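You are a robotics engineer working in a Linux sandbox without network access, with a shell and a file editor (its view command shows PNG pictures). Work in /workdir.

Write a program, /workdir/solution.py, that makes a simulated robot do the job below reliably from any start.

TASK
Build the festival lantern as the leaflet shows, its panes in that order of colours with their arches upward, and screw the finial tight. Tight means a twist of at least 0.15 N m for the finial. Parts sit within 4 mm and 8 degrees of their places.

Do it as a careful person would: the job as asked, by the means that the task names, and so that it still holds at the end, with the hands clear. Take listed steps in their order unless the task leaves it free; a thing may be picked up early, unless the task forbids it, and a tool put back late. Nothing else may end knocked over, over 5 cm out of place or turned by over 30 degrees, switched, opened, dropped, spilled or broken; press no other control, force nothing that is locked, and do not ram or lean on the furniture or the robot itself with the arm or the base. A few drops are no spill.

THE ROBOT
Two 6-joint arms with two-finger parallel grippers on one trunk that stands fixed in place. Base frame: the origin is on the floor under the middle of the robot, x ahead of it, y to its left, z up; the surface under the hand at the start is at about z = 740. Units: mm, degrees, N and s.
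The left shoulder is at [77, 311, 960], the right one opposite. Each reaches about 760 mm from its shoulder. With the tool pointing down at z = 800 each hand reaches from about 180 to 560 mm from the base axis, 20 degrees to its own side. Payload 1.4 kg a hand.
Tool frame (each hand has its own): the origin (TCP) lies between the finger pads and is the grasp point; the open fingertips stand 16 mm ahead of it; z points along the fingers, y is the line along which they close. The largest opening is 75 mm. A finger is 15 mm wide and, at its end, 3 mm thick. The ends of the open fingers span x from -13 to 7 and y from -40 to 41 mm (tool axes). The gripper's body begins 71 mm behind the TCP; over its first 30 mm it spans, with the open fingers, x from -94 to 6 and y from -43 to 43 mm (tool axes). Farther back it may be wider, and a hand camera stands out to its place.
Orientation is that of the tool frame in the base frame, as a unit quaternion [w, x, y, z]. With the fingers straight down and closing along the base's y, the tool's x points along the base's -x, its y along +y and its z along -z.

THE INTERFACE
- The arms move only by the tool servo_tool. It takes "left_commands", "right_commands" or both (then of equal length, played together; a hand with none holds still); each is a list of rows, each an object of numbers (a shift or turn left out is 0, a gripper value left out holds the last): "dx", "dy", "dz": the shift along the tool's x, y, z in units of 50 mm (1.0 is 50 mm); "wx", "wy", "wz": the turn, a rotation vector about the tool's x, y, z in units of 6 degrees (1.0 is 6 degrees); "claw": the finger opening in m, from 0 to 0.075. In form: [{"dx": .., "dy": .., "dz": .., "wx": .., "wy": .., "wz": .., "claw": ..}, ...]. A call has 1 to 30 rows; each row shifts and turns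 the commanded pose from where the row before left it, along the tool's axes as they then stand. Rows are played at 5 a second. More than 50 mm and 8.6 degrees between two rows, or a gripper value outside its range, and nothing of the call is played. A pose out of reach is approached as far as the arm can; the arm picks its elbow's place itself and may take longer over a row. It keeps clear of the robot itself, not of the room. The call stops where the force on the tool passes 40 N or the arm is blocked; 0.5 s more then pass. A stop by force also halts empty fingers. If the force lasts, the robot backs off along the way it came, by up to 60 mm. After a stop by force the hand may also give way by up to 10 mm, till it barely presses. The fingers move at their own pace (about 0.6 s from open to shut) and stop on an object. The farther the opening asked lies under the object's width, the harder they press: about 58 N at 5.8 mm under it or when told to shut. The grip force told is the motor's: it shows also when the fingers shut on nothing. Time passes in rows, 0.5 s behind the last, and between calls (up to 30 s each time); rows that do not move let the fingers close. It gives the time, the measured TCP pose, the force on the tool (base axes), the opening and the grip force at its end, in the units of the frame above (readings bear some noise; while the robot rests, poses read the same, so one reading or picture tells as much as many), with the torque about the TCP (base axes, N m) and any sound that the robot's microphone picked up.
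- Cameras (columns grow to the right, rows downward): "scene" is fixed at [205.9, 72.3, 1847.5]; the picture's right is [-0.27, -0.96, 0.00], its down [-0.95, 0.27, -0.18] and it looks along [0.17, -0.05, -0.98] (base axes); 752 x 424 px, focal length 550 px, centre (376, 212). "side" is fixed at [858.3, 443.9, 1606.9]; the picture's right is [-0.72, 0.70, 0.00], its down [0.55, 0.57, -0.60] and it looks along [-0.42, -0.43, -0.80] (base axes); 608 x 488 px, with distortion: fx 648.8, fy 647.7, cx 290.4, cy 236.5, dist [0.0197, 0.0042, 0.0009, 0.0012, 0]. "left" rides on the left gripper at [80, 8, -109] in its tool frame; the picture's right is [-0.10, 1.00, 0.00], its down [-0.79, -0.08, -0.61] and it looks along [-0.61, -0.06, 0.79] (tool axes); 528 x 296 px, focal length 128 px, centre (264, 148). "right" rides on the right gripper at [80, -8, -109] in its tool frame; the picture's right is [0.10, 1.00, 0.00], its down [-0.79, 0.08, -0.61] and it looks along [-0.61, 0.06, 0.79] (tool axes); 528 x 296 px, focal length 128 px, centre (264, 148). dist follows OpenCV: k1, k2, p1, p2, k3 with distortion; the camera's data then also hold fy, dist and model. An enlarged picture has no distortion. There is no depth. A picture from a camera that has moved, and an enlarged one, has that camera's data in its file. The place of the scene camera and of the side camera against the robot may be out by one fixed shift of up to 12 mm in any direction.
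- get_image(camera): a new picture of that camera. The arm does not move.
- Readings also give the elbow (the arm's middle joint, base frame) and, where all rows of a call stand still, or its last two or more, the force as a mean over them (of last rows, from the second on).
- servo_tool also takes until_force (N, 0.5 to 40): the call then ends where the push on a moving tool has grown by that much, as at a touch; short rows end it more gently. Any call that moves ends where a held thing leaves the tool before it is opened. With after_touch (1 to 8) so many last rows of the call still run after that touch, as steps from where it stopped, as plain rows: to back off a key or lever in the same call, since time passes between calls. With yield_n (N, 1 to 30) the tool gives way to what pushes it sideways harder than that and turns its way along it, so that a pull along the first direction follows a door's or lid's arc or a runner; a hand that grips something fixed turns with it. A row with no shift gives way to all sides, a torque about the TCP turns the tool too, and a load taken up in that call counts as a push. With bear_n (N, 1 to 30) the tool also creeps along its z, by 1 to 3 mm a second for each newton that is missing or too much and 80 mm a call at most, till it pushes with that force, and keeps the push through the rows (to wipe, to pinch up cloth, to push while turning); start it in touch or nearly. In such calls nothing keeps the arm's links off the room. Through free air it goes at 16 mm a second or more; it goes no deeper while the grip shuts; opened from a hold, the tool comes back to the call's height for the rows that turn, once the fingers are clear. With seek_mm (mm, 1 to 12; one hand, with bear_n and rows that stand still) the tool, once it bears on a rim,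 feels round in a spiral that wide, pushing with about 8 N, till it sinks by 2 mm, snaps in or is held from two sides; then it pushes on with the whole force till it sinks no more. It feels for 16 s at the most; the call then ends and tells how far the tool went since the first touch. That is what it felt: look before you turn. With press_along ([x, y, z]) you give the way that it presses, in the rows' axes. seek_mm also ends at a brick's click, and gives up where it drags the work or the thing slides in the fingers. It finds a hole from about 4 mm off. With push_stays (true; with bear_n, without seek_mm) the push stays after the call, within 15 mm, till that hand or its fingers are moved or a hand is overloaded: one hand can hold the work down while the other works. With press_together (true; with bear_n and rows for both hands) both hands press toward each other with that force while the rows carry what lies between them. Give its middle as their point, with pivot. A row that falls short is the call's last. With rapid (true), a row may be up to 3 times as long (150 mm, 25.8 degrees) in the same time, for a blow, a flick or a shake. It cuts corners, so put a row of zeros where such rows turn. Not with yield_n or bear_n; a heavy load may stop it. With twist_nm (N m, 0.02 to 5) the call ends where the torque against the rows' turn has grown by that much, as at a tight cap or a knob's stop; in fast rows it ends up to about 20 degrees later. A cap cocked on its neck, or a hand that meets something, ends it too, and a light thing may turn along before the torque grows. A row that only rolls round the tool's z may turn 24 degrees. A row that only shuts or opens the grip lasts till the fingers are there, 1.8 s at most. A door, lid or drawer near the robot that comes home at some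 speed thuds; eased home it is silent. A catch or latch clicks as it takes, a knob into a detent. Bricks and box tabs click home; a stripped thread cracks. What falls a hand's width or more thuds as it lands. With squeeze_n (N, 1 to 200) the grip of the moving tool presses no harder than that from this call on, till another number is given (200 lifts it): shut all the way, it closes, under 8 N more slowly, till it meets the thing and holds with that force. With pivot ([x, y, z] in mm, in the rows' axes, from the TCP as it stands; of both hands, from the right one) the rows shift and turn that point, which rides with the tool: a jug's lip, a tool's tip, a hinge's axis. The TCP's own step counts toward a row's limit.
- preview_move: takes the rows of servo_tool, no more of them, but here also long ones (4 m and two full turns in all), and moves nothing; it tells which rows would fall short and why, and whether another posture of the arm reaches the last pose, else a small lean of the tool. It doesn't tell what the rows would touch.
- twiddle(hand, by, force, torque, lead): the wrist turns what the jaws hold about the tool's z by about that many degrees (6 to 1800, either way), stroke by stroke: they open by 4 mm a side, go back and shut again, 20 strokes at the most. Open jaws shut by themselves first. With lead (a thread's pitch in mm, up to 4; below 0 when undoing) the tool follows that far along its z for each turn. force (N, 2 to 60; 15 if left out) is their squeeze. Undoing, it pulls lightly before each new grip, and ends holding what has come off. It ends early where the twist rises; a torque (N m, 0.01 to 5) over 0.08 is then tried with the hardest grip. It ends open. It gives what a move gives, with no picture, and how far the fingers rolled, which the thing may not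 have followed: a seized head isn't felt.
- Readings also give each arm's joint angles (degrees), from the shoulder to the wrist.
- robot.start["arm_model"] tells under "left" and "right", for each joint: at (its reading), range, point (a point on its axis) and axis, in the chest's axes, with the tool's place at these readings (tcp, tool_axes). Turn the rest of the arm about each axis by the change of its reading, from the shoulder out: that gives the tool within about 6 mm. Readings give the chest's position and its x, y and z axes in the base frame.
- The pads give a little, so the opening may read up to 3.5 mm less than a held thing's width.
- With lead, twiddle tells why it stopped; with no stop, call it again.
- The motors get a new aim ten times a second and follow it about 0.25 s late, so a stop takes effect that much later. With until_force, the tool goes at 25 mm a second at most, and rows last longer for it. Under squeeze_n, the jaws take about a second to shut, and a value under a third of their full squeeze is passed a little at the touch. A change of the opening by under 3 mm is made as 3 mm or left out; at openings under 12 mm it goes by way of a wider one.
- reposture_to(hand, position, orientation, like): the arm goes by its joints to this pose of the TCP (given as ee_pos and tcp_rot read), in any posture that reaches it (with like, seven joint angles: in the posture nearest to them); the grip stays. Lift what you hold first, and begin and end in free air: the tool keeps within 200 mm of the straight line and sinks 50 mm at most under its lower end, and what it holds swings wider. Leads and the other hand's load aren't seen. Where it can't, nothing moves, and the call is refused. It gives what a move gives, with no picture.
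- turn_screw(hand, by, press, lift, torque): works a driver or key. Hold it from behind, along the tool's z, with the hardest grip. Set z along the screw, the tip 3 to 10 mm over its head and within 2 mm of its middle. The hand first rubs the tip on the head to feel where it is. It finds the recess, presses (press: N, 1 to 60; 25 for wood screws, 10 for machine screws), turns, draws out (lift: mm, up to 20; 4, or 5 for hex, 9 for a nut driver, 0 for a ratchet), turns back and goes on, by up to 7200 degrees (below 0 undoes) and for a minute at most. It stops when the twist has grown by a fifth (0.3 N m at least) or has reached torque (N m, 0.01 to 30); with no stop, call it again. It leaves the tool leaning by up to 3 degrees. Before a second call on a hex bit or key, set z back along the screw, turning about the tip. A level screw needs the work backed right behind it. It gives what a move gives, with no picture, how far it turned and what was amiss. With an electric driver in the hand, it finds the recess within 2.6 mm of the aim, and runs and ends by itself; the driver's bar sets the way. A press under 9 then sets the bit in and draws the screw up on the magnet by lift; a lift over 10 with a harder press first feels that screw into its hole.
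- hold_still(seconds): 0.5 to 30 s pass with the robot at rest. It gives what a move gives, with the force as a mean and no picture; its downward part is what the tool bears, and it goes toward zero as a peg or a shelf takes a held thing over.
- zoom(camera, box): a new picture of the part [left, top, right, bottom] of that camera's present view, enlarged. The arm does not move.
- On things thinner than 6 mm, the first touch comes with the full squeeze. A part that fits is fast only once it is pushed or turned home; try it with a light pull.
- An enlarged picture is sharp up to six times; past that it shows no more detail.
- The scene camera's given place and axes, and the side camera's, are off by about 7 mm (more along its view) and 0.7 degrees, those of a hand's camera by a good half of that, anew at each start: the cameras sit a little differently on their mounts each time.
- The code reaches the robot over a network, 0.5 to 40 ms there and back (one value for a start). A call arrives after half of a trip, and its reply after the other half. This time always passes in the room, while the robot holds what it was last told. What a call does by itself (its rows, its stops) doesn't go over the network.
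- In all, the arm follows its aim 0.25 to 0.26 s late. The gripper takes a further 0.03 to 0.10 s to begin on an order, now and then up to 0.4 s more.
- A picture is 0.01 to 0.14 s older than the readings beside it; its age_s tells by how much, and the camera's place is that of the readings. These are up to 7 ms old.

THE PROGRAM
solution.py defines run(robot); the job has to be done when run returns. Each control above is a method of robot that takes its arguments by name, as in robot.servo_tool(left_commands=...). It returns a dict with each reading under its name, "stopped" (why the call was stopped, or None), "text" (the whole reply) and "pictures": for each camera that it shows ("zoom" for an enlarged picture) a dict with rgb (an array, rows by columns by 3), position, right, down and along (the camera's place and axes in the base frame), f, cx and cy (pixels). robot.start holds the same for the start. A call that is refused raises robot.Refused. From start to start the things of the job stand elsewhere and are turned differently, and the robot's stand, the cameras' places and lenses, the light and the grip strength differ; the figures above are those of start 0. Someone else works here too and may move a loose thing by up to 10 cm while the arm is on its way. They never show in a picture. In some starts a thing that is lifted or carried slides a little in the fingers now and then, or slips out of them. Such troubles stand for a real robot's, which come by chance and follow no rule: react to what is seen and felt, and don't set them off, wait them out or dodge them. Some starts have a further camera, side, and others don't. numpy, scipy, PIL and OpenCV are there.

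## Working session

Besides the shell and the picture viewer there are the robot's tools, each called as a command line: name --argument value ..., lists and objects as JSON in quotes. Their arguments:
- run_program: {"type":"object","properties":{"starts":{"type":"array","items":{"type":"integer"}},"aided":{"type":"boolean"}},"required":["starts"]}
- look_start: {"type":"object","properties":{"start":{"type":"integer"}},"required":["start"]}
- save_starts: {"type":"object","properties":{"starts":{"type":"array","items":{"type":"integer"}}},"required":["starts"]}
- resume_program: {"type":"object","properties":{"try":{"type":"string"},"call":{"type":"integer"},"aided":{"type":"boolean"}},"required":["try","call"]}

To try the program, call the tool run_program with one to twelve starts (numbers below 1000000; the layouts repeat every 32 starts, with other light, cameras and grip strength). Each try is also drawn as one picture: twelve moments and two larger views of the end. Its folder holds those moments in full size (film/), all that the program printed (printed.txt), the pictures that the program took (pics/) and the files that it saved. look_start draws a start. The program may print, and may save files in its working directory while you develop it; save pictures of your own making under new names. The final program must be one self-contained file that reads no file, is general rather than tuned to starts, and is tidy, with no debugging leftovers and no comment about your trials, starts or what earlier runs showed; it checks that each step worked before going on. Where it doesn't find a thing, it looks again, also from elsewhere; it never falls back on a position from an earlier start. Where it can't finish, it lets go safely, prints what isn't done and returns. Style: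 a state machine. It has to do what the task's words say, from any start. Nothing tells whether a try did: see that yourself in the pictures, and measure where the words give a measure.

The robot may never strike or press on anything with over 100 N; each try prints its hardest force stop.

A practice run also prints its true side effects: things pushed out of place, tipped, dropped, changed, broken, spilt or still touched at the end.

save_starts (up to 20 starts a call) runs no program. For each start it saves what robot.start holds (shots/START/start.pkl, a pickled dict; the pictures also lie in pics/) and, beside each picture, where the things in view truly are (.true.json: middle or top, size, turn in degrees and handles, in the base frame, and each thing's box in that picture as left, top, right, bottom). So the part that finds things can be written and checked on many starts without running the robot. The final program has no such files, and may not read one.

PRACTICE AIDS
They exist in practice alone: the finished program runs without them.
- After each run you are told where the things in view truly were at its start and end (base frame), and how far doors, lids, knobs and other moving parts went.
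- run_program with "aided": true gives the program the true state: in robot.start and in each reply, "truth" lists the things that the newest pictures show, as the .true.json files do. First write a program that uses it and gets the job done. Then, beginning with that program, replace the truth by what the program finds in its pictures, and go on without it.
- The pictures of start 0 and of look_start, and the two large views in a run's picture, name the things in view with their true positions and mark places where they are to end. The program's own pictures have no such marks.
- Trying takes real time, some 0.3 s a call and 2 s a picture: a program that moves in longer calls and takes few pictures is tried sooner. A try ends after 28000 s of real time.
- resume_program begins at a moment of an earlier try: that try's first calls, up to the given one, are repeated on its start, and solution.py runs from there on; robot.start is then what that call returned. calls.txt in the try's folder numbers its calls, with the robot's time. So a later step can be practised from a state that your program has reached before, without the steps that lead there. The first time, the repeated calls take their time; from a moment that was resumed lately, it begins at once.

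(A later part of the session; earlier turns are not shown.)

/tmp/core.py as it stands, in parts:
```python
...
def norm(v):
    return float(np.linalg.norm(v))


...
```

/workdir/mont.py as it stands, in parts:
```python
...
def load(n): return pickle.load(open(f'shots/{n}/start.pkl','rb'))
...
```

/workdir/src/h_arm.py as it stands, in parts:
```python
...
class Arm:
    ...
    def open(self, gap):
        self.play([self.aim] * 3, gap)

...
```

```bash
cd /workdir && cat src/h_arm.py src/i_room.py; cat devlog.py build.sh
```

```text
# ---------------------------------------------------------------------------- cameras and arms

class Setback(Exception):
    """A step has not worked out."""


class Eye:
    """One of the robot's cameras."""

    def __init__(self, robot, name):
        picture = robot.start['pictures'][name]
        axes = squared(np.c_[picture['right'], picture['down'], picture['along']])
        self.robot, self.name, self.body = robot, name, Body(name, T=pose(picture['position'], axes))
        self.balances = []
        self.wide = self.view(picture)

    def view(self, picture, wide=True):
        balance = mat_colour(picture['rgb']) if wide else None
        if balance is not None:
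            self.balances.append(balance)
        return View(picture, self.body, np.median(self.balances, 0) if self.balances else USUAL_MAT)

    def look(self):
        self.wide = self.view(self.robot.get_image(camera=self.name)['pictures'][self.name])
        return self.wide

    def zoom(self, point, radius):
        """An enlarged view of what lies within a radius of a point."""
        size = self.wide.size
        far = max(carry(inverse(self.body.world), point)[2], 30.0)
        half = size * np.clip(radius * self.wide.f / far / size[1], 1 / 12, 0.49)
        middle = np.clip(self.wide.project(point) + 0.5, half, size - half)
        reply = self.robot.zoom(camera=self.name, box=[float(each) for each in np.r_[middle - half, middle + half]])
        return self.view(reply['pictures']['zoom'], wide=False)


class Arm:
    """An arm: where its hand truly is, and how to send it somewhere.

    The readings miss some faults: offsets of the joints, their sag under weight, play in the wrist, and the
    true places of the arm's foot and of its fingers. Each look through the hand's camera tells more about them.
    """

    FAULTS = np.r_[0.4, 0.45, 0.1, 2.2, 1.5, 1.6, 0.05, 0.05, 0.35, 0.9, 0.35, 0.05,
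                   16, 12, 16, 0.4, 1.0, 0.7, 0.5, 0.5, 0.5, 0.2, 0.2, 0.2]
    DRIFT = np.r_[0.05, 0.03, 0.03, 0.08, 0.08, 0.08, np.zeros(6), 0.25, 0.25, 0.25, np.zeros(9)]
    PLAY = 11   # the fault that is the first joint's play
    FRICTION = np.r_[0.03, 0.12, 0.06, 0.10, 0.10, 0.10]     # how far each motor trails its aim
    ROW = ('dx', 'dy', 'dz', 'wx', 'wy', 'wz')

    def __init__(self, robot, side):
        start = robot.start
        self.robot, self.side, self.outward = robot, side, 1 if side == 'left' else -1
        chest = pose(start['chest position'], squared(np.transpose(start['chest axes'])))
        self.linkage = Linkage(start['arm_model'][side], chest)
        self.tool, self.load, self.ready = Body('hand', T=self.reading_in(start)), None, False
        self.eye = Eye(robot, side)
        self.eye.body.attach(self.tool)
        self.board, self.faults, self.spread = np.eye(4), np.zeros(len(self.FAULTS)), np.diag(self.FAULTS ** 2)
        self.faults[self.PLAY] = 0.12
        self.sense, self.sag = np.zeros(6), np.zeros(6)     # which way each joint last went; how far it rests off its aim
        self.note(start)
        self.aim = self.read

    # where the hand is

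    def reading_in(self, reply):
        return pose(reply[self.side + '_ee_pos'], Rotation.from_quat(np.roll(reply[self.side + '_tcp_rot'], -1)).as_matrix())

    def note(self, reply):
        self.read, self.stopped = self.reading_in(reply), reply.get('stopped')
        self.gap = reply[self.side + '_finger_gap']
        self.force, self.torque = np.array(reply[self.side + '_ft_force']), np.array(reply[self.side + '_torque'])
        self.tool.solids = hand_solids(round(self.gap))
        self.locate()

    def locate(self):
        root = pose(self.linkage.root)
        self.foot = inverse(self.board) @ root @ from_step(self.faults[12:18]) @ inverse(root)
        self.fingers = from_step(self.faults[18:])
        self.joints = self.linkage.solve(self.read, clip=True)
        self.joints = self.joints + self.give(self.joints) @ self.faults[:12]
        self.tool.T = self.pose_at(self.joints)

    def give(self, joints):
        """How far the joints stand from their readings for one unit of each of their faults."""
        T, points, axes = self.linkage.chain(joints)
        middles = np.r_[(points[1:3] + points[2:4]) / 2, points[4:5], carry(T, [[-44, 0, -100]])]
        borne = np.array([1.0, 1.0, 0.6, 0.9]) * (np.arange(6)[:, None] <= [1, 2, 3, 5])
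        load = (np.cross(UP, borne @ middles - borne.sum(1)[:, None] * points) * axes).sum(1) / 100
        return np.c_[np.eye(6), np.diag(load)[:, 1:5], np.diag(np.tanh(10 * load))[:, 3], -np.diag(self.sense)[:, 0]]

    def pose_at(self, joints):
        return self.foot @ self.linkage.chain(joints)[0] @ self.fingers

    def joints_for(self, T):
        return self.linkage.solve(inverse(self.foot) @ T @ inverse(self.fingers))

    def margin(self, joints):
        return self.linkage.margin(joints - self.faults[:6])

    def reading_for(self, joints):
        """What the joints read when they stand at these angles."""
        nearly = joints - self.give(joints) @ self.faults[:12]
        return joints - self.give(nearly) @ self.faults[:12]

    def effects(self):
        """How the hand's pose, in its own frame, depends on the faults."""
        T, points, axes = self.linkage.chain(self.joints)
        points, axes = np.r_[points, [self.linkage.root] * 3], np.r_[axes, np.eye(3)]
        turns = np.c_[np.radians(np.cross(axes, T[:3, 3] - points)) @ T[:3, :3], axes @ T[:3, :3]].T
        return np.c_[turns[:, :6] @ self.give(self.joints), np.r_[T[:3, :3].T, np.zeros((3, 3))], turns[:, 6:], np.eye(6)]

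    def doubt(self, wobble=1.0):
        """The covariance of the hand's pose before a look."""
        self.spread = self.spread + np.diag((wobble * self.DRIFT) ** 2)
        return self.effects() @ self.spread @ self.effects().T

    def forget(self):
        self.spread = np.diag(self.FAULTS ** 2)

    def learn(self, seen, doubt):
        """Takes in the pose of the hand that a look has shown, and its covariance."""
        effects = self.effects()
        before = effects @ self.spread @ effects.T
        gain = self.spread @ effects.T @ np.linalg.inv(before)
        for _ in range(2):
            self.locate()
            self.faults = self.faults + gain @ to_step(inverse(self.tool.T) @ seen)
        self.spread = self.spread - gain @ (before - doubt) @ gain.T
        self.locate()

    # moving it

    def play(self, readings, claw=None, **options):
        """Aims the tool at one pose after another, a row each. Tells whether all rows were played."""
        steps = [to_step(inverse(a) @ b) / [50, 50, 50, 6, 6, 6] for a, b in zip([self.aim] + readings, readings)]
        rows = [dict(zip(self.ROW, map(float, step))) for step in steps]
        if claw is not None:
            rows[0]['claw'] = float(np.clip(claw, 0, 75)) / 1000
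        for first in range(0, len(rows), 30):
            self.note(self.robot.servo_tool(**{self.side + '_commands': rows[first:first + 30]}, **options))
            self.aim = self.read if self.stopped else readings[min(first + 30, len(rows)) - 1]
            if self.stopped:
                return False
        return True

    def aims_for(self, way):
        """The aims that take the joints along a way, with a lead for their friction and play."""
        aims = []
        for before, joints in zip([self.joints] + way, way):
            self.sense = np.clip(self.sense + (joints - before) / 0.08, -1, 1)
            aims.append(self.linkage.chain(self.reading_for(joints) + self.sense * self.FRICTION + self.sag)[0])
        return aims

    def follow(self, way, claw=None, free=True):
        """Moves by these joint angles; free tells that nothing is touched on the way."""
        aims = self.aims_for(way)
        if not self.play(aims + aims[-1:], claw):
            raise Setback(f'the {self.side} arm was stopped: {self.stopped}')
        if free:
            trail = self.linkage.solve(self.aim, True) - self.linkage.solve(self.read, True)
            self.sag = np.clip(0.4 * self.sag + 0.6 * (trail - self.sense * self.FRICTION), -1, 1)

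    def line(self, start, end, pace):
        """Joint angles along the straight line between two poses."""
        far, angle = apart(start, end)
        count = math.ceil(max(far, 4.5 * angle, 0.01) / pace)
        way = self.joints_for(np.array([between(start, end, (k + 1) / count) for k in range(count)]))
        if self.margin(way).min() < 0:
            raise Setback(f'the {self.side} arm cannot reach there')
        return list(way)

    def glide(self, T, pace=8.0, free=True):
        self.follow(self.line(self.tool.T, T, pace), free=free)

    def open(self, gap):
        self.play([self.aim] * 3, gap)

    def shut(self, squeeze):
        self.play([self.aim] * 6, 0, squeeze_n=squeeze)


# ---------------------------------------------------------------------------- what is in the way

class Bulk:
    """The room that a hand takes up at one opening, with what it holds, in the tool's frame."""

    def __init__(self, hulls):
        self.skin = np.concatenate([hull.skin(7.0) for hull in hulls])
        self.low, self.high = self.skin.min(0), self.skin.max(0)
        self.hulls = hulls

    @staticmethod
    @functools.cache
    def of_hand(gap):
        camera = box((70, -25, -140), (108, 25, -102))
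        stalk = Hull(np.r_[camera, box((-20, -20, -150), (-10, 20, -105))], 'finger')
        return Bulk(hand_solids(gap) + [stalk])

    @staticmethod
    def of_load(part):
        low, high = part.skin.min(0), part.skin.max(0)
        if part.name in PANE_COLOURS:
            corners = box(low, high)
        else:
            corners = [polar(1.035 * high[1], angle, z) for angle in range(0, 360, 30) for z in (low[2], high[2])]
        return Bulk([Hull(carry(part.T, corners), 'other')])

    def distance(self, points, limit):
        points = points[((points > self.low - limit) & (points < self.high + limit)).all(1)]
        return min([limit] + [distance_to(hull, points) for hull in self.hulls])


def distance_to(hull, points):
    return (hull.planes[:, :3] @ points.T + hull.planes[:, 3:]).max(0).min(initial=np.inf)


class Room:
    """The things round the robot, as far as they are known."""

    FAR = 25.0

    def __init__(self, board):
        self.fixtures, self.parts = fixtures(), []
        _, mat, self.base, stands = self.fixtures
        self.fittings, self.stands = (np.concatenate([solid.skin(3.0) for solid in solids])
                                      for solids in (self.base.solids[1:], stands.solids))
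        table = box((-400, -1000, -60), (600, 1000, TABLE_Z))
        leaflet = [(x + 0.35 * z, y, z) for x in (160, 400) for y in (-300, 330) for z in (TABLE_Z, 330)]
        chest = carry(inverse(board), box((-100, -450, 600), (163, 450, 853)))
        self.floors = [Hull(table, 'table'), mat.solids[0]]
        self.walls = [Hull(leaflet, 'other'), Hull(chest, 'other')]

    def scene(self, *without):
        return self.fixtures + [part for part in self.parts if part not in without]

    def obstacles(self, *without):
        parts = [part for part in self.parts if part not in without and part.parent in (None, self.base)]
        return np.concatenate([self.stands, carry(self.base.T, self.fittings)] + [carry(part.world, part.skin) for part in parts])

    def clearance(self, arm, joints, bulks, obstacles):
        """How far a hand, its load and its wrist are from the ground, and from all other things."""
        T, points, _ = arm.linkage.chain(joints)
        T = arm.foot @ T @ arm.fingers
        elbow, wrist, hinge = carry(arm.foot, points[2:5])
        crossing = carry(T, arm.linkage.crossing)
        links = np.r_[np.linspace(elbow, wrist, 8)[3:], np.linspace(wrist, crossing, 3)[1:],
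                      np.linspace(crossing, crossing + 75 * unit(hinge - crossing), 3)[1:]]
        skin = carry(T, np.concatenate([bulk.skin for bulk in bulks]))
        obstacles = obstacles[np.abs(obstacles - T[:3, 3]).max(1) < 330]
        local = carry(inverse(T), obstacles)
        high = obstacles[obstacles[:, 2] > links[:, 2].min() - 70][::3]
        around = [bulk.distance(local, self.FAR) for bulk in bulks]
        around += [min(distance_to(wall, skin) - 4, distance_to(wall, links) - 42) for wall in self.walls]
        around.append(np.linalg.norm(high[:, None] - links, axis=2).min(initial=np.inf) - 42)
        below = [distance_to(floor, skin) for floor in self.floors]
        below.append(distance_to(self.base.solids[0], carry(inverse(self.base.T), skin)))
        return min(self.FAR, *below), min(around)


# ---- development logging
import time as _time, pickle as _pickle, traceback as _tb, os as _os
np.set_printoptions(precision=2, suppress=True, linewidth=220)
_LOG = open('log.txt', 'w'); _N = [0, 0.0, 0]; _TRUTH = [None]; _JOB = [None]; _OBS = []
def log(*a):
    print(f'[{_N[0]:4d} {_N[1]:6.1f}]', *a, file=_LOG, flush=True)
class _Robot:
    def __init__(s, r): s.r = r; s.start = r.start; s.Refused = r.Refused
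    def __getattr__(s, n):
        def f(**k):
            r = getattr(s.r, n)(**k); _N[0] += 1; _N[1] = r.get('time_s', _N[1])
            if r.get('truth'): _TRUTH[0] = r['truth']
            if r.get('stopped'): log('   STOPPED', r['stopped'])
            t = r.get('text', '')
            for l in t.split('\n'):
                if any(w in l.lower() for w in ('sound', 'click', 'thud', 'crack', 'heard', 'micro')): log('   TEXT', l[:200])
            if n == 'servo_tool' and set(k) - {'left_commands', 'right_commands', 'squeeze_n'} or n in ('twiddle',): log('   REPLY', [l[:200] for l in t.split('\n') if not l.startswith(('left_', 'right_', 'chest', 'time_s'))])
            return r
        return f
def _overlay(view, scene, match):
    im = view.rgb[:, :, ::-1].copy()
    for e in match.edges:
        if e.view is view:
            for p, w, m in zip(view.project(carry(e.body.world, e.local)), e.weight, e.misses()):
                q = np.round(p).astype(int)
                if 0 <= q[0] < im.shape[1] and 0 <= q[1] < im.shape[0]: im[q[1], q[0]] = (0, 255, 0) if w > .3 and abs(m) < 1.5 else (0, 0, 255)
    return im
def _pdesc(p):
    T = p.world; s = f'{p.name} {T[:3, 3]} ax{np.degrees(T[:2, 2])}'
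    if p.parent: s += f' inhand {to_step(p.T @ _JOB[0].take.grip.T)}' if False else ''
    t = _TRUTH[0]
    if t and _JOB[0].O is not None:
        t = t['things'] if isinstance(t, dict) else t
        c = carry(T, (p.skin.min(0) + p.skin.max(0)) / 2); k = 'pane' if p.name in PANE_COLOURS else p.name
        t = [x for x in t if k in x['name'].split()[-1]]
        if t:
            x = min(t, key=lambda x: norm(x['centre'] - _JOB[0].O - c)); s += f' | est-true {c - (x["centre"] - _JOB[0].O)} tilt {x["tilt"]}'
    return s
_observe = Job.observe
def _obs(self, arm, focus, radius, parts=None, *a, **k):
    T0 = arm.tool.T.copy(); P0 = {p: p.T.copy() for p in parts or {}}; t = _time.process_time()
    views, m = _observe(self, arm, focus, radius, parts, *a, **k); _N[2] += 1
    log(f' obs{_N[2]} {arm.side[0]} tcp {arm.tool.T[:3, 3]} d {to_step(inverse(T0) @ arm.tool.T)} sup {m.support()[0]:.0f}/{m.support()[1]:.2f} {_time.process_time() - t:.1f}s')
    for p in P0: log(f'      {_pdesc(p)} moved {to_step(inverse(P0[p]) @ p.T)} sup {m.support(p)[0]:.0f}/{m.support(p)[1]:.2f}')
    cv2.imwrite(f'o{_N[2]:03d}.jpg', np.hstack([_overlay(v, None, m) for v in views]), [1, 90, cv2.IMWRITE_JPEG_SAMPLING_FACTOR, cv2.IMWRITE_JPEG_SAMPLING_FACTOR_444])
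    _OBS.append(dict(n=_N[2], call=_N[0], side=arm.side, tool=arm.tool.T, read=arm.read, gap=arm.gap, mount=arm.eye.body.T, bal=views[0].balance, free=[self.room.parts.index(p) for p in P0 if p in self.room.parts],
                     parts=[(p.name, p.world, p.steady, p.parent is not None) for p in self.room.parts], cams=[(v.f, v.centre) for v in views], truth=_TRUTH[0]))
    return views, m
Job.observe = _obs
_play = Arm.play
def _pl(self, readings, claw=None, **o):
    r = _play(self, readings, claw, **o); e = self.foot[:3, :3] @ (self.read[:3, 3] - readings[-1][:3, 3])
    log(f'   play {self.side[0]} n{len(readings)} claw {claw} {o or ""} tcp {self.tool.T[:3, 3]} err {e} {apart(self.read, readings[-1])[1]:.2f} F {self.force} M {self.torque} gap {self.gap}')
    return r
Arm.play = _pl
def _sdesc(s):
    if s is None: return 'None'
    T = s.tool; q = s.arm.joints_for(T); return f'{s.arm.side[0]} at {s.seat[:3, 3].round()} tilt{angle_between(T[:3, 2], -UP):.0f} w{s.grip.width} c{s.cost:.1f} q{q.round()}'
def _wrap(name):
    f = getattr(Job, name)
    def g(self, *a):
        log('STATE', name, self.step.name if self.step else '', *a); r = f(self, *a)
        if name == 'survey': log(self.arms[0].board[:3, 3], [(p.name, p.T[:3, 3].round().tolist()) for p in self.room.parts[6:]])
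        if name == 'plan' and r is State.FETCH: log('   take', _sdesc(self.take), '| put', _sdesc(self.put))
        return r
    setattr(Job, name, g)
for _n in [s.name.lower() for s in State] + ['recover']:
    if hasattr(Job, _n): _wrap(_n)
def run(robot):
    job = _JOB[0] = Job(_Robot(robot)); job.O = None; t = robot.start.get('truth')
    if t:
        t = t['things'] if isinstance(t, dict) else t
        p = np.array([x['centre'] for x in t if 'pillar' in x['name']]); job.O = np.array([p[:, 0].min() + 100, p[:, 1].max() - 200, 749])
    try: globals().get('experiment', Job.run)(job)
    except Exception: log(_tb.format_exc()); print(_tb.format_exc()[-400:])
    log('END cpu', _time.process_time()); _pickle.dump(_OBS, open('obs.pkl', 'wb'))
#!/bin/bash
# build.sh [extra files]: dev build ; build.sh final : final build
cd /workdir
if [ "$1" = final ]; then cat $(ls src/*.py | LC_ALL=C sort) > solution.py; else cat $(ls src/*.py | LC_ALL=C sort) devlog.py "$@" > solution.py; fi
python3 -m py_compile solution.py && wc -l solution.py
```

```bash
cd /workdir && cat src/j_plan.py; cut -c1-200 src/b2_colours.py | head -100
```

```text
# ---------------------------------------------------------------------------- planning

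DOWN = np.diag([-1.0, 1.0, -1.0])   # fingers down, the camera toward the robot


@dataclasses.dataclass(frozen=True, eq=False)
class Grip:
    """A way to hold a part."""
    T: np.ndarray           # the tool's pose in the part's frame
    width: float
    cost: float
    squeeze: float = 30.0
    spare: float = 16.0     # how much wider than the part the fingers open to take it
    short: float = 0.0      # how far above its seat a pane has to be let go, for the pillars are in the way


def pinch(point, tilt, pad, spin=0):
    """The tool's pose that puts a place (x, z) of the pads on a point. A positive tilt lowers the camera's side."""
    rotation = turn([0, 0, spin]) @ DOWN @ turn([0, -tilt, 0])
    return pose(point - rotation @ [pad[0], 0, pad[1]], rotation)


@functools.cache
def grips_for(name):
    def fan(height, reach, width, tilts=range(-80, 81, 10), out=0.0, spin=0, cost=0.0, **more):
        return [Grip(pinch((out, 0, height), tilt, (0.8, reach), spin), width, cost + (tilt / 45) ** 2, **more)
                for tilt in tilts]

    if name in PANE_COLOURS:
        edges = [Grip(pinch((0, 0, 86 - EDGE_HOLD), tilt, (5.7 if tilt > 0 else -4.0, 16)), 47, 12 + abs(tilt) / 45,
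                      squeeze=15.0, spare=12.0, short=EDGE_HOLD + 5.5) for tilt in (-45, -35, 25, 35, 45, 55)]
        return (fan(78, 12, 4, range(-45, 46, 5), spin=90, spare=14.0) + edges
                + fan(60, 15, 47, cost=15.0, squeeze=20.0, spare=12.0))
    return {
        'holder': fan(11, 12, 46, spare=18.0),
        'candle': fan(22, 10, 38, spare=18.0),
        'pillar': fan(74, 6, 14.4) + fan(60, 13.5, 14.4, cost=3.0),
        'ring': [grip for spin in (90, 270) for grip in fan(7.5, 13.5, 25.2, range(-45, 46, 5), 58.4, spin, squeeze=45.0)],
        'dome': fan(63, 12, 17.6, range(-60, 61, 5), squeeze=45.0),
        'bead': fan(8.5, 12.5, 25.2, range(-80, 81, 5)),
        'finial': fan(8, 12.5, 25.5, range(-80, 81, 5), squeeze=40.0),
    }[name]


EDGE_HOLD = 4.5     # how much of a pane's side edges the fingertips take


@functools.cache
def likenesses(name):
    """The turns about its own axis that leave a part looking the same."""
    return np.array([spun(angle) for angle in range(0, 360, 180 if name in PANE_COLOURS else 60 if name == 'ring' else 10)])


class Spot:
    """Where a part rests or is to rest.

    mouth is how far it goes into what takes it. Each way lists shifts from there by which it can come and go.
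    """

    def __init__(self, T, mouth=0.0, ways=None, slot=False):
        self.T, self.mouth, self.slot = T, mouth, slot
        self.ways = ways or [[(mouth + 3) * UP, (mouth + 20) * UP]]


@dataclasses.dataclass(frozen=True, eq=False)
class Stance:
    """How a hand holds a part at a spot."""
    arm: Arm
    grip: Grip
    spot: Spot
    seat: np.ndarray    # the part's pose
    way: list           # the shifts by which it comes and goes
    back: np.ndarray    # the shift by which the open hand comes and goes
    cost: float

    @property
    def tool(self):
        return self.seat @ self.grip.T


class Planner:
    """Finds hands, grips and stances for one part, among the other things as they stand."""

    LEAST_MARGIN = 3.0

    def __init__(self, room, arms, part):
        self.room, self.arms, self.part = room, arms, part
        self.obstacles = room.obstacles(part)

    def reachable(self, arm, grip, spot):
        """The stances that the joints allow, with the cost of their postures; the cheapest first."""
        seats = spot.T @ likenesses(self.part.name)
        tools = seats @ grip.T
        tools[:, 2, 3] += grip.short * spot.slot
        tips = tools[:, None, :3, 3] + HAND_CORNERS @ tools[:, :3, :3].swapaxes(1, 2)
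        above = (tips[..., 2] - ground(tips)).min(1) > 0.3
        seats, tools = seats[above], tools[above]
        if not len(seats):
            return []
        backs = 32 * unit(UP - tools[:, :3, 2])
        found = []
        for way in spot.ways:
            poses = np.repeat(tools[None], len(way) + 2, 0)
            poses[1, :, :3, 3] += backs
            poses[2:, :, :3, 3] += np.array(way)[:, None] - grip.short * spot.slot * UP
            joints = arm.joints_for(poses)
            margin = arm.margin(joints).min(0)
            cost = 30 / np.maximum(margin, 1) + ((joints[0, :, 4] - 90) / 45) ** 2 + (joints[0, :, 5] / 90) ** 2
            found += [(Stance(arm, grip, spot, seats[i], way, backs[i], cost[i]), joints[:, i])
                      for i in np.flatnonzero(margin > self.LEAST_MARGIN)]
        return sorted(found, key=lambda each: each[0].cost)

    def crowding(self, stance, joints):
        """The cost of how near to other things a stance brings the hand."""
        grip = stance.grip
        wide = min(75, round(grip.width + (EASE if stance.spot.slot else grip.spare)))
        bulks = [Bulk.of_hand(wide)] * 2 + [Bulk.of_hand(round(grip.width))] * (len(joints) - 2)
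        least = Room.FAR
        for posture, bulk in zip(joints, bulks):
            below, around = self.room.clearance(stance.arm, posture, [bulk], self.obstacles)
            least = min(least, around)
            if below < 0.3 or least < 0.5:
                return np.inf
        return 30 / (least + 3) - 30 / (Room.FAR + 3)

    def stance(self, arm, grip, spot, limit=np.inf):
        """The cheapest stance of a hand with a grip at a spot; None if there is none under the limit."""
        best = None
        for stance, joints in self.reachable(arm, grip, spot)[:14]:
            if stance.cost >= limit:
                break
            cost = stance.cost + self.crowding(stance, joints)
            if cost < limit:
                best, limit = dataclasses.replace(stance, cost=cost), cost
        return best

    def holds(self, spot):
        """The best stance at a spot for each hand and grip that has one."""
        stances = [self.stance(arm, grip, spot) for arm in self.arms for grip in grips_for(self.part.name)]
        return sorted(filter(None, stances), key=lambda stance: stance.cost + stance.grip.cost)

    def link(self, holds, spot, limit=np.inf):
        """The cheapest way to have the part at a spot in one of these holds, as (cost, hold, stance at the spot)."""
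        best = (limit, None, None)
        for hold in holds:
            cost = hold.cost + hold.grip.cost
            other = self.stance(hold.arm, hold.grip, spot, best[0] - cost)
            if other:
                best = (cost + other.cost, hold, other)
        return best

    def rests(self):
        """Free spots where the part can be set down, the handiest first."""
        part, spots = self.part, []
        stands = PILLAR_STANDS if part.name == 'pillar' else PANE_STANDS if part.name in PANE_COLOURS else []
        others = [other for other in self.room.parts if other is not part]
        spots += [Spot(T, 12) for T in stands if all(norm(other.world[:3, 3] - T[:3, 3]) > 30 for other in others)]
        places = np.mgrid[-165:90:35, -370:380:37].reshape(2, -1).T
        free = np.linalg.norm(places[:, None] - self.obstacles[::5, :2], axis=2).min(1) - part.radius
        handy = np.abs(places[:, 1]) / 6 + np.abs(carry(self.arms[0].board, np.c_[places, 0 * free])[:, 0] - 390)
        chosen = []
        for i in np.argsort(handy - 2 * np.minimum(free, 70)):
            inside = (places[i] - part.radius > MAT_LOW).all() and (places[i] + part.radius < MAT_HIGH).all()
            if inside and free[i] > 22 and len(chosen) < 6 and all(norm(places[i] - other) > 60 for other in chosen):
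                chosen.append(places[i])
        rotations = [] if stands else [UPRIGHT]
        if part.world[2, 2] < 0.5 and part.name not in ('ring', 'dome'):
            rotations += [turn([0, 0, angle]) @ LYING for angle in range(0, 360, 30)]
        return spots + [Spot(part.resting(place, rotation)) for place in chosen for rotation in rotations]

    def transfer(self, source, goal):
        """The next move that brings the part to its goal, at once or by way of a rest: (cost, take, put)."""
        takes = self.holds(source)
        best = self.link(takes, goal)
        puts = self.holds(goal) if takes and best[0] > DETOUR else []
        for rest in self.rests() if puts else []:
            if apart(rest.T, source.T)[0] > 25 or angle_between(rest.T[:3, 2], source.T[:3, 2]) > 15:
                cost, take, put = self.link(takes, rest, best[0] - DETOUR)
                if take:
                    more, onward, _ = self.link(puts, rest, best[0] - DETOUR / 2 - cost)
                    if onward:
                        best = (cost + more + DETOUR / 2, take, put)
        return best


DETOUR = 24.0       # from this cost on, a rest on the way is considered
EASE = 5.0          # how much the fingers open to let go in a narrow place
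HAND_CORNERS = np.array([(x, y, z) for x, z in ((6.7, 16), (-5, 16), (-94, -60), (108, -102), (108, -140)) for y in (-4, 4)])


def raised(arm, joints, height):
    """The joint angles that put the hand so much higher, leaning outward no more than its reach asks; or None."""
    T = shifted(arm.pose_at(joints), height * UP)
    axis = unit(np.cross(T[:3, 3] - carry(arm.foot, arm.linkage.root), UP))
    options = arm.joints_for(np.array([pose(T[:3, 3], turn(axis * lean) @ T[:3, :3]) for lean in range(0, 70, 2)]))
    enough = np.flatnonzero(arm.margin(options) >= min(5.0, arm.margin(joints)))
    return options[enough[0]] if len(enough) else None


def divided(arm, a, b, pace):
    """Joint angles from a to b, so close that the hand moves no more than pace from one to the next."""
    poses = [arm.pose_at(joints) for joints in np.linspace(a, b, 7)]
    fastest = max(max(far, 4.2 * angle) for far, angle in map(apart, poses, poses[1:]))
    return list(np.linspace(a, b, math.ceil(6 * fastest / pace + 1e-6) + 1)[1:])


def route(room, arm, goal, gap):
    """A free way for an arm to these joint angles: up, across and down, as a list of joint angles for each row."""
    bulks = [Bulk.of_hand(round(gap))] + ([Bulk.of_load(arm.load)] if arm.load else [])
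    obstacles = room.obstacles()

    def clearance(joints):
        return min(room.clearance(arm, joints, bulks, obstacles))

    def ladder(foot):
        rungs = [(foot, clearance(foot))]
        for height in range(20, 260, 20):
            rung = raised(arm, foot, height)
            if rung is None or np.abs(rung - rungs[-1][0]).max() > 30 or clearance(rung) < min(rungs[0][1] - 1.5, 1.0):
                break
            rungs.append((rung, clearance(rung)))
        return rungs

    up, down = ladder(arm.joints), ladder(goal)
    for need in (15, 8, 3):
        for i, j in sorted(itertools.product(range(len(up)), range(len(down))), key=sum):
            if min(up[i][1], down[j][1]) < need:
                continue
            across = divided(arm, up[i][0], down[j][0], 10.0)
            if all(clearance(across[k]) >= need for k in np.argsort(np.arange(len(across)) * 0.618 % 1)):
                legs = [(a[0], b[0], min(a[1], b[1])) for rungs in (up[:i + 1], down[j::-1]) for a, b in zip(rungs, rungs[1:])]
                way = [divided(arm, a, b, np.clip(1.5 * room_left, 7, 22)) for a, b, room_left in legs]
                way.insert(i, [up[i][0]] + divided(arm, up[i][0], down[j][0], 1.5 * need + 5) + [down[j][0]])
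                return sum(way, [])
    raise Setback(f'no free way for the {arm.side} arm')

# ---------------------------------------------------------------------------- colours

# Each material has two typical looks, relative to the blue mat in the same picture:
# (share, mean, deviations, correlations) of the logarithms of red / green, blue / green and green.
COLOURS = {
    'other': [(0.50, (0.160, -0.200, -0.60), (0.150, 0.150, 0.60), (-0.60, 0.00, 0.00)),
              (0.50, (0.150, -0.200, 0.45), (0.070, 0.090, 0.35), (-0.60, 0.00, 0.00))],
    'mat': [(0.11, (0.004, -0.011, -0.61), (0.022, 0.024, 0.18), (-0.21, -0.11, 0.12)),
            (0.89, (-0.000, 0.001, -0.02), (0.018, 0.019, 0.13), (-0.24, -0.08, 0.07))],
    'table': [(0.04, (0.253, -0.346, -0.51), (0.032, 0.054, 0.23), (-0.77, 0.01, 0.02)),
              (0.96, (0.250, -0.341, 0.22), (0.021, 0.025, 0.17), (-0.46, -0.56, 0.36))],
    'board': [(0.60, (0.290, -0.400, -1.00), (0.040, 0.060, 0.30), (-0.30, 0.00, 0.00)),
              (0.40, (0.280, -0.380, -0.30), (0.040, 0.060, 0.30), (-0.30, 0.00, 0.00))],
    'wood': [(0.54, (0.520, -0.418, -0.48), (0.054, 0.063, 0.21), (-0.78, 0.46, -0.21)),
             (0.46, (0.442, -0.326, -0.26), (0.077, 0.063, 0.21), (-0.90, -0.62, 0.54))],
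    'wood side': [(0.74, (0.554, -0.344, -1.16), (0.055, 0.082, 0.23), (-0.63, -0.07, -0.24)),
                  (0.26, (0.395, -0.165, -1.01), (0.103, 0.072, 0.30), (-0.76, -0.48, 0.13))],
    'bore': [(0.60, (0.540, -0.320, -2.10), (0.160, 0.150, 0.40), (-0.50, 0.30, -0.40)),
             (0.40, (0.550, -0.450, -1.40), (0.140, 0.250, 0.35), (-0.50, 0.00, 0.00))],
    'brass': [(0.84, (0.355, -0.907, 0.16), (0.046, 0.088, 0.25), (-0.82, -0.76, 0.62)),
              (0.16, (0.059, -0.282, 0.85), (0.041, 0.191, 0.11), (-0.59, -0.08, 0.09))],
    'brass side': [(0.18, (0.841, -1.171, -1.51), (0.163, 0.263, 0.36), (0.54, -0.76, -0.84)),
                   (0.82, (0.696, -1.190, -0.86), (0.115, 0.201, 0.29), (-0.76, -0.64, 0.44))],
    'gilt': [(0.24, (0.408, -0.813, -0.51), (0.175, 0.174, 0.21), (-0.60, -0.21, 0.05)),
             (0.76, (0.359, -0.862, -0.10), (0.069, 0.181, 0.32), (-0.80, -0.65, 0.44))],
    'frame': [(0.06, (0.183, -0.413, -0.21), (0.449, 0.273, 0.44), (0.53, -0.41, 0.04)),
              (0.94, (0.316, -0.687, 0.00), (0.035, 0.097, 0.18), (-0.55, -0.41, 0.17))],
    'flame': [(0.52, (0.479, -0.949, -0.17), (0.018, 0.048, 0.21), (-0.23, -0.18, 0.02)),
              (0.48, (0.416, -0.835, 0.23), (0.045, 0.146, 0.26), (-0.67, -0.11, -0.52))],
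    'stand': [(0.56, (0.293, -0.363, -0.95), (0.036, 0.054, 0.21), (-0.61, -0.16, 0.09)),
              (0.44, (0.279, -0.347, -0.61), (0.054, 0.078, 0.34), (-0.89, -0.29, 0.24))],
    'finger': [(0.92, (0.159, -0.178, -0.79), (0.032, 0.044, 0.19), (-0.55, -0.09, -0.11)),
               (0.08, (0.141, -0.183, 0.13), (0.084, 0.115, 0.34), (-0.97, 0.02, -0.07))],
    'wax': [(0.29, (0.210, -0.342, -0.11), (0.020, 0.027, 0.24), (-0.38, -0.19, 0.17)),
            (0.71, (0.183, -0.310, 0.55), (0.019, 0.026, 0.23), (-0.48, -0.57, 0.65))],
    'bead': [(0.30, (0.146, -0.193, 0.21), (0.027, 0.044, 0.26), (-0.73, -0.04, -0.10)),
             (0.70, (0.126, -0.181, 0.70), (0.022, 0.021, 0.13), (-0.40, -0.36, 0.14))],
    'red': [(0.69, (1.286, -0.098, -0.77), (0.143, 0.052, 0.19), (0.68, -0.72, -0.46)),
            (0.31, (0.901, -0.145, -0.56), (0.246, 0.054, 0.45), (0.11, -0.83, 0.11))],
    'pink': [(0.43, (0.608, 0.074, -0.39), (0.117, 0.071, 0.19), (0.76, -0.42, -0.31)),
             (0.57, (0.669, -0.000, -0.34), (0.108, 0.088, 0.21), (0.73, -0.73, -0.50))],
    'blue': [(0.29, (-0.161, 0.447, -0.79), (0.139, 0.112, 0.18), (-0.87, 0.22, -0.24)),
             (0.71, (0.028, 0.194, -0.44), (0.085, 0.128, 0.26), (-0.80, 0.39, -0.61))],
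    'green': [(0.33, (-0.545, -0.625, -0.46), (0.298, 0.103, 0.13), (0.36, 0.14, 0.30)),
              (0.67, (-0.166, -0.448, -0.28), (0.148, 0.114, 0.21), (0.03, 0.59, 0.17))],
}
USUAL_MAT = np.array([-0.05, 0.085, 4.65])
MATERIAL = {name: number for number, name in enumerate(COLOURS)}
LOOK_SHARE, LOOK_MEAN, LOOK_DEVIATION, LOOK_CORRELATION = (
    np.array([[look[k] for look in looks] for looks in COLOURS.values()]) for k in range(4))
LOOK_SPREAD = LOOK_DEVIATION[..., None] * np.linalg.cholesky(
    np.insert(LOOK_CORRELATION, 0, 1.0, -1)[..., [[0, 1, 2], [1, 0, 3], [2, 3, 0]]])
LOOK_WHITEN = np.linalg.inv(LOOK_SPREAD)
LOOK_PEAK = np.log(LOOK_SHARE * np.linalg.det(LOOK_WHITEN)) + 2.0


def colour_of(rgb):
    """Two colour ratios and the brightness, all as logarithms."""
    logs = np.log(np.asarray(rgb, np.float32) + 6.0)
    return np.stack([logs[..., 0] - logs[..., 1], logs[..., 2] - logs[..., 1], logs[..., 1]], -1)


def mat_colour(rgb):
    """The colour of the blue mat in a picture, which serves as its white balance; None if too little shows."""
    colour = colour_of(cv2.blur(rgb, (5, 5))[::3, ::3]).reshape(-1, 3)
    blue = colour[:, 1] - colour[:, 0]
    colour = colour[(blue > -0.02) & (blue < 0.42) & (colour[:, 1] > 0.0) & (np.abs(colour[:, 2] - 4.55) < 0.55)]
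    if len(colour) < 300:
        return None
    return np.median(colour[colour[:, 2] >= np.median(colour[:, 2])], 0)


def likelihood(colour, material):
    """How well colours (relative to the mat's) suit materials, as a logarithm; 0 is no better than chance."""
    off = np.einsum('...ij,...j->...i', LOOK_WHITEN[material], colour[..., None, :] - LOOK_MEAN[material])
    return np.maximum((LOOK_PEAK[material] - 3.5 * np.log1p((off ** 2).sum(-1) / 4.0)).max(-1), 0.0)


def vote(colour, material, other):
    """From 1, where a colour speaks for a material, to -1, where it speaks for the other."""
    return np.tanh((likelihood(colour, material) - likelihood(colour, other)) / 2)


def distinct_pairs():
    """Which two materials differ enough for the edge between them to show."""
    numbers = np.arange(len(COLOURS))
    typical = LOOK_MEAN[:, :, None] + 1.5 * np.r_[np.eye(3), -np.eye(3)] @ LOOK_SPREAD.swapaxes(-1, -2)
    votes = vote(typical[:, None], numbers[:, None, None, None], numbers[:, None, None])
    clarity = (votes.mean(-1) * LOOK_SHARE[:, None]).sum(-1)
    return clarity + clarity.T > 1.5


DISTINCT = distinct_pairs()
DISTINCT[MATERIAL['table'], MATERIAL['other']] = DISTINCT[MATERIAL['other'], MATERIAL['table']] = False   # it ends anywhere
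```

```bash
cd /workdir && cat > a016.py <<'EOF'
import pickle, numpy as np, collections
np.set_printoptions(precision=1, suppress=True, linewidth=200)
cnt=collections.Counter(); bad=collections.Counter()
for s in (0,1,2,7,9):
    try: D=pickle.load(open(f'runs/016_start{s}/rel.pkl','rb'))
    except Exception as e: print(s,'none'); continue
    print('start',s,len(D), ''.join(r['p'][0]+('!' if r.get('bad') else '') for r in D))
    for r in D:
        cnt[r['p']]+=1
        if r.get('bad') or (r['p']=='first' and np.linalg.norm(r['post'][0])>4):
            bad[r['p']]+=1
            print('   ',r['p'],r.get('g'),r.get('n'),r.get('side'),r.get('bad','')[:60],'pre',r.get('pre'),'post',r.get('post'),'F',r.get('F'),'kick',r.get('kick'))
print(cnt,bad)
EOF
python3 a016.py | head -70; grep -h -E "SETBACK|PUSHED|PULLED" runs/016_start9/log.txt | head
```

```text
start 0 25 fBDDC!fAD!fBAC!fDAB!fBBDAD!fAD!
    C 1 0 right thrown pre (array([-1.6, -1. ,  0.5]), -118.0, 4) post (array([-13.1, -14.4,   4. ]), -130.0, 23) F [-2.3 -2.2  7.4] kick [0.2 0.1 0.1]
    D 0 1 right thrown pre (array([-0.3,  0.1,  2.3]), -125.0, 4) post (array([-10.9,  -6.6,   5. ]), -119.0, 15) F [-0.1 -1.4  1.7] kick [-0.4 -1.1 -0.6]
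    C 1 2 left thrown pre (array([-0.9,  0.3,  1.2]), -117.0, 3) post (array([  6.7, -14.5,   5. ]), 155.0, 19) F [-3.2  1.6  5.2] kick [ 5.2  0.1 -4.1]
    B 1 3 left thrown pre (array([0.4, 0.2, 1.4]), -128.0, 2) post (array([ 28.7, -68.3, -57. ]), -160.0, 84) F [-1.6  0.2  3.6] kick [-1.8 -0.1 -0.4]
    D 1 4 left thrown pre (array([-0.3,  0.4,  0.5]), -117.0, 2) post (array([-7.1,  5.6,  4. ]), -145.0, 10) F [-1.1  0.1  0.9] kick [0.3 0.2 0.1]
    D 1 5 left thrown pre (array([-1.8,  1.2,  0.7]), -128.0, 3) post (array([-28.8,  45.8, -44. ]), -155.0, 99) F [-1.3  0.2  3.4] kick [-0.4 -0.4  0. ]
start 1 50 fAD!fCBDAAABC!fDC!fCBCDCCBADDCACDABABBCACfC!fDCAABADAB!
    D 1 0 right thrown pre (array([-0.3,  0.1,  1.2]), -122.0, 3) post (array([8.3, 5.2, 5. ]), -127.0, 11) F [0.8 0.6 0.9] kick [1.9 0.2 0.3]
    C 0 1 left missed pre None post None F None kick None
    C 1 2 left thrown pre (array([-3.5,  2.4,  0.4]), -119.0, 5) post (array([ 77.5, -58.3, -65. ]), -93.0, 99) F [-2.5  0.6  6.4] kick [-0.5  0.2  0.3]
    C 0 4 left thrown pre (array([-2.5,  2.1,  0.1]), -115.0, 5) post (array([ 85.9,  35.2, -62. ]), -118.0, 90) F [-2.6  1.6  9.9] kick [-1.1 -2.7  0.5]
    B 1 5 left thrown pre (array([-0.1,  0.6,  0.7]), -110.0, 2) post (array([ 63.5, -16.4, -38. ]), 157.0, 83) F [-0.3 -0.2  4. ] kick [0.9 0.1 0. ]
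start 2 14 fBC!fBAD!ffC!fCD!f
    C 1 0 right thrown pre (array([-1.1, -0.7,  0.2]), -120.0, 2) post (array([-75.7,   2.8, -40. ]), -160.0, 99) F [-1.8  0.2  6.2] kick [-0.5 -1.4 -1.3]
    D 0 1 right thrown pre (array([-1.5, -0.4,  0.8]), -131.0, 2) post (array([-11.1,  -0.2,   5. ]), -102.0, 13) F [0.2 0.7 1.5] kick [ 0.7  0.3 -0. ]
    first None None None  pre None post (array([11.8,  5.1,  5. ]), 170.0, 15) F None kick None
    C 1 3 right thrown pre (array([-1.6, -0.5,  0.4]), -112.0, 5) post (array([ 44.4,  -4.2, -39. ]), -139.0, 101) F [-2.1 -1.8  7.6] kick [-1.5 -1.   0.1]
    D 1 4 right thrown pre (array([-1.4,  0.1,  2.5]), -78.0, 3) post (array([ 4.5, 11.6,  4.9]), -178.0, 14) F [-0.2 -0.7  3. ] kick [-1.8  1.1  0.3]
    first None None None  pre None post (array([-1.9,  9.2,  5. ]), -132.0, 11) F None kick None
start 7 35 f!fBD!fBDDBD!fBABABBB!fAABBBD!fDACAABCBD!
    fetch None None None the fingers have missed the pillar pre None post None F None kick None
    D 1 1 right thrown pre (array([0.2, 0.3, 0.1]), -130.0, 2) post (array([-7.4, -6.9,  5. ]), -107.0, 13) F [-1.5 -0.2  2.1] kick [0.6 0.1 0.5]
    D 1 2 right thrown pre (array([-0.1,  0.2,  0.2]), -105.0, 2) post (array([-45.9,  -1.9, -40.1]), -94.0, 99) F [-0.3 -0.5  0.6] kick [-0.   0.1  0.1]
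    B 0 3 left missed pre None post None F None kick None
    D 0 4 left thrown pre (array([0.4, 0.6, 0.1]), -118.0, 2) post (array([  0.4, -38.2, -40.1]), -127.0, 99) F [-0.4  0.7  1.7] kick [-1.1 -0.6 -1.6]
    D 1 5 left thrown pre (array([1.2, 0.6, 0.3]), -135.0, 1) post (array([-2.4, -4.1,  2. ]), -126.0, 6) F [-0.2  0.4  0.9] kick [ 0.   0.8 -0.5]
9 none
Counter({'B': 29, 'A': 26, 'D': 25, 'first': 23, 'C': 20, 'fetch': 1}) Counter({'D': 10, 'C': 7, 'B': 3, 'first': 2, 'fetch': 1})
[  86   82.4] SETBACK the fingers have missed the candle
```

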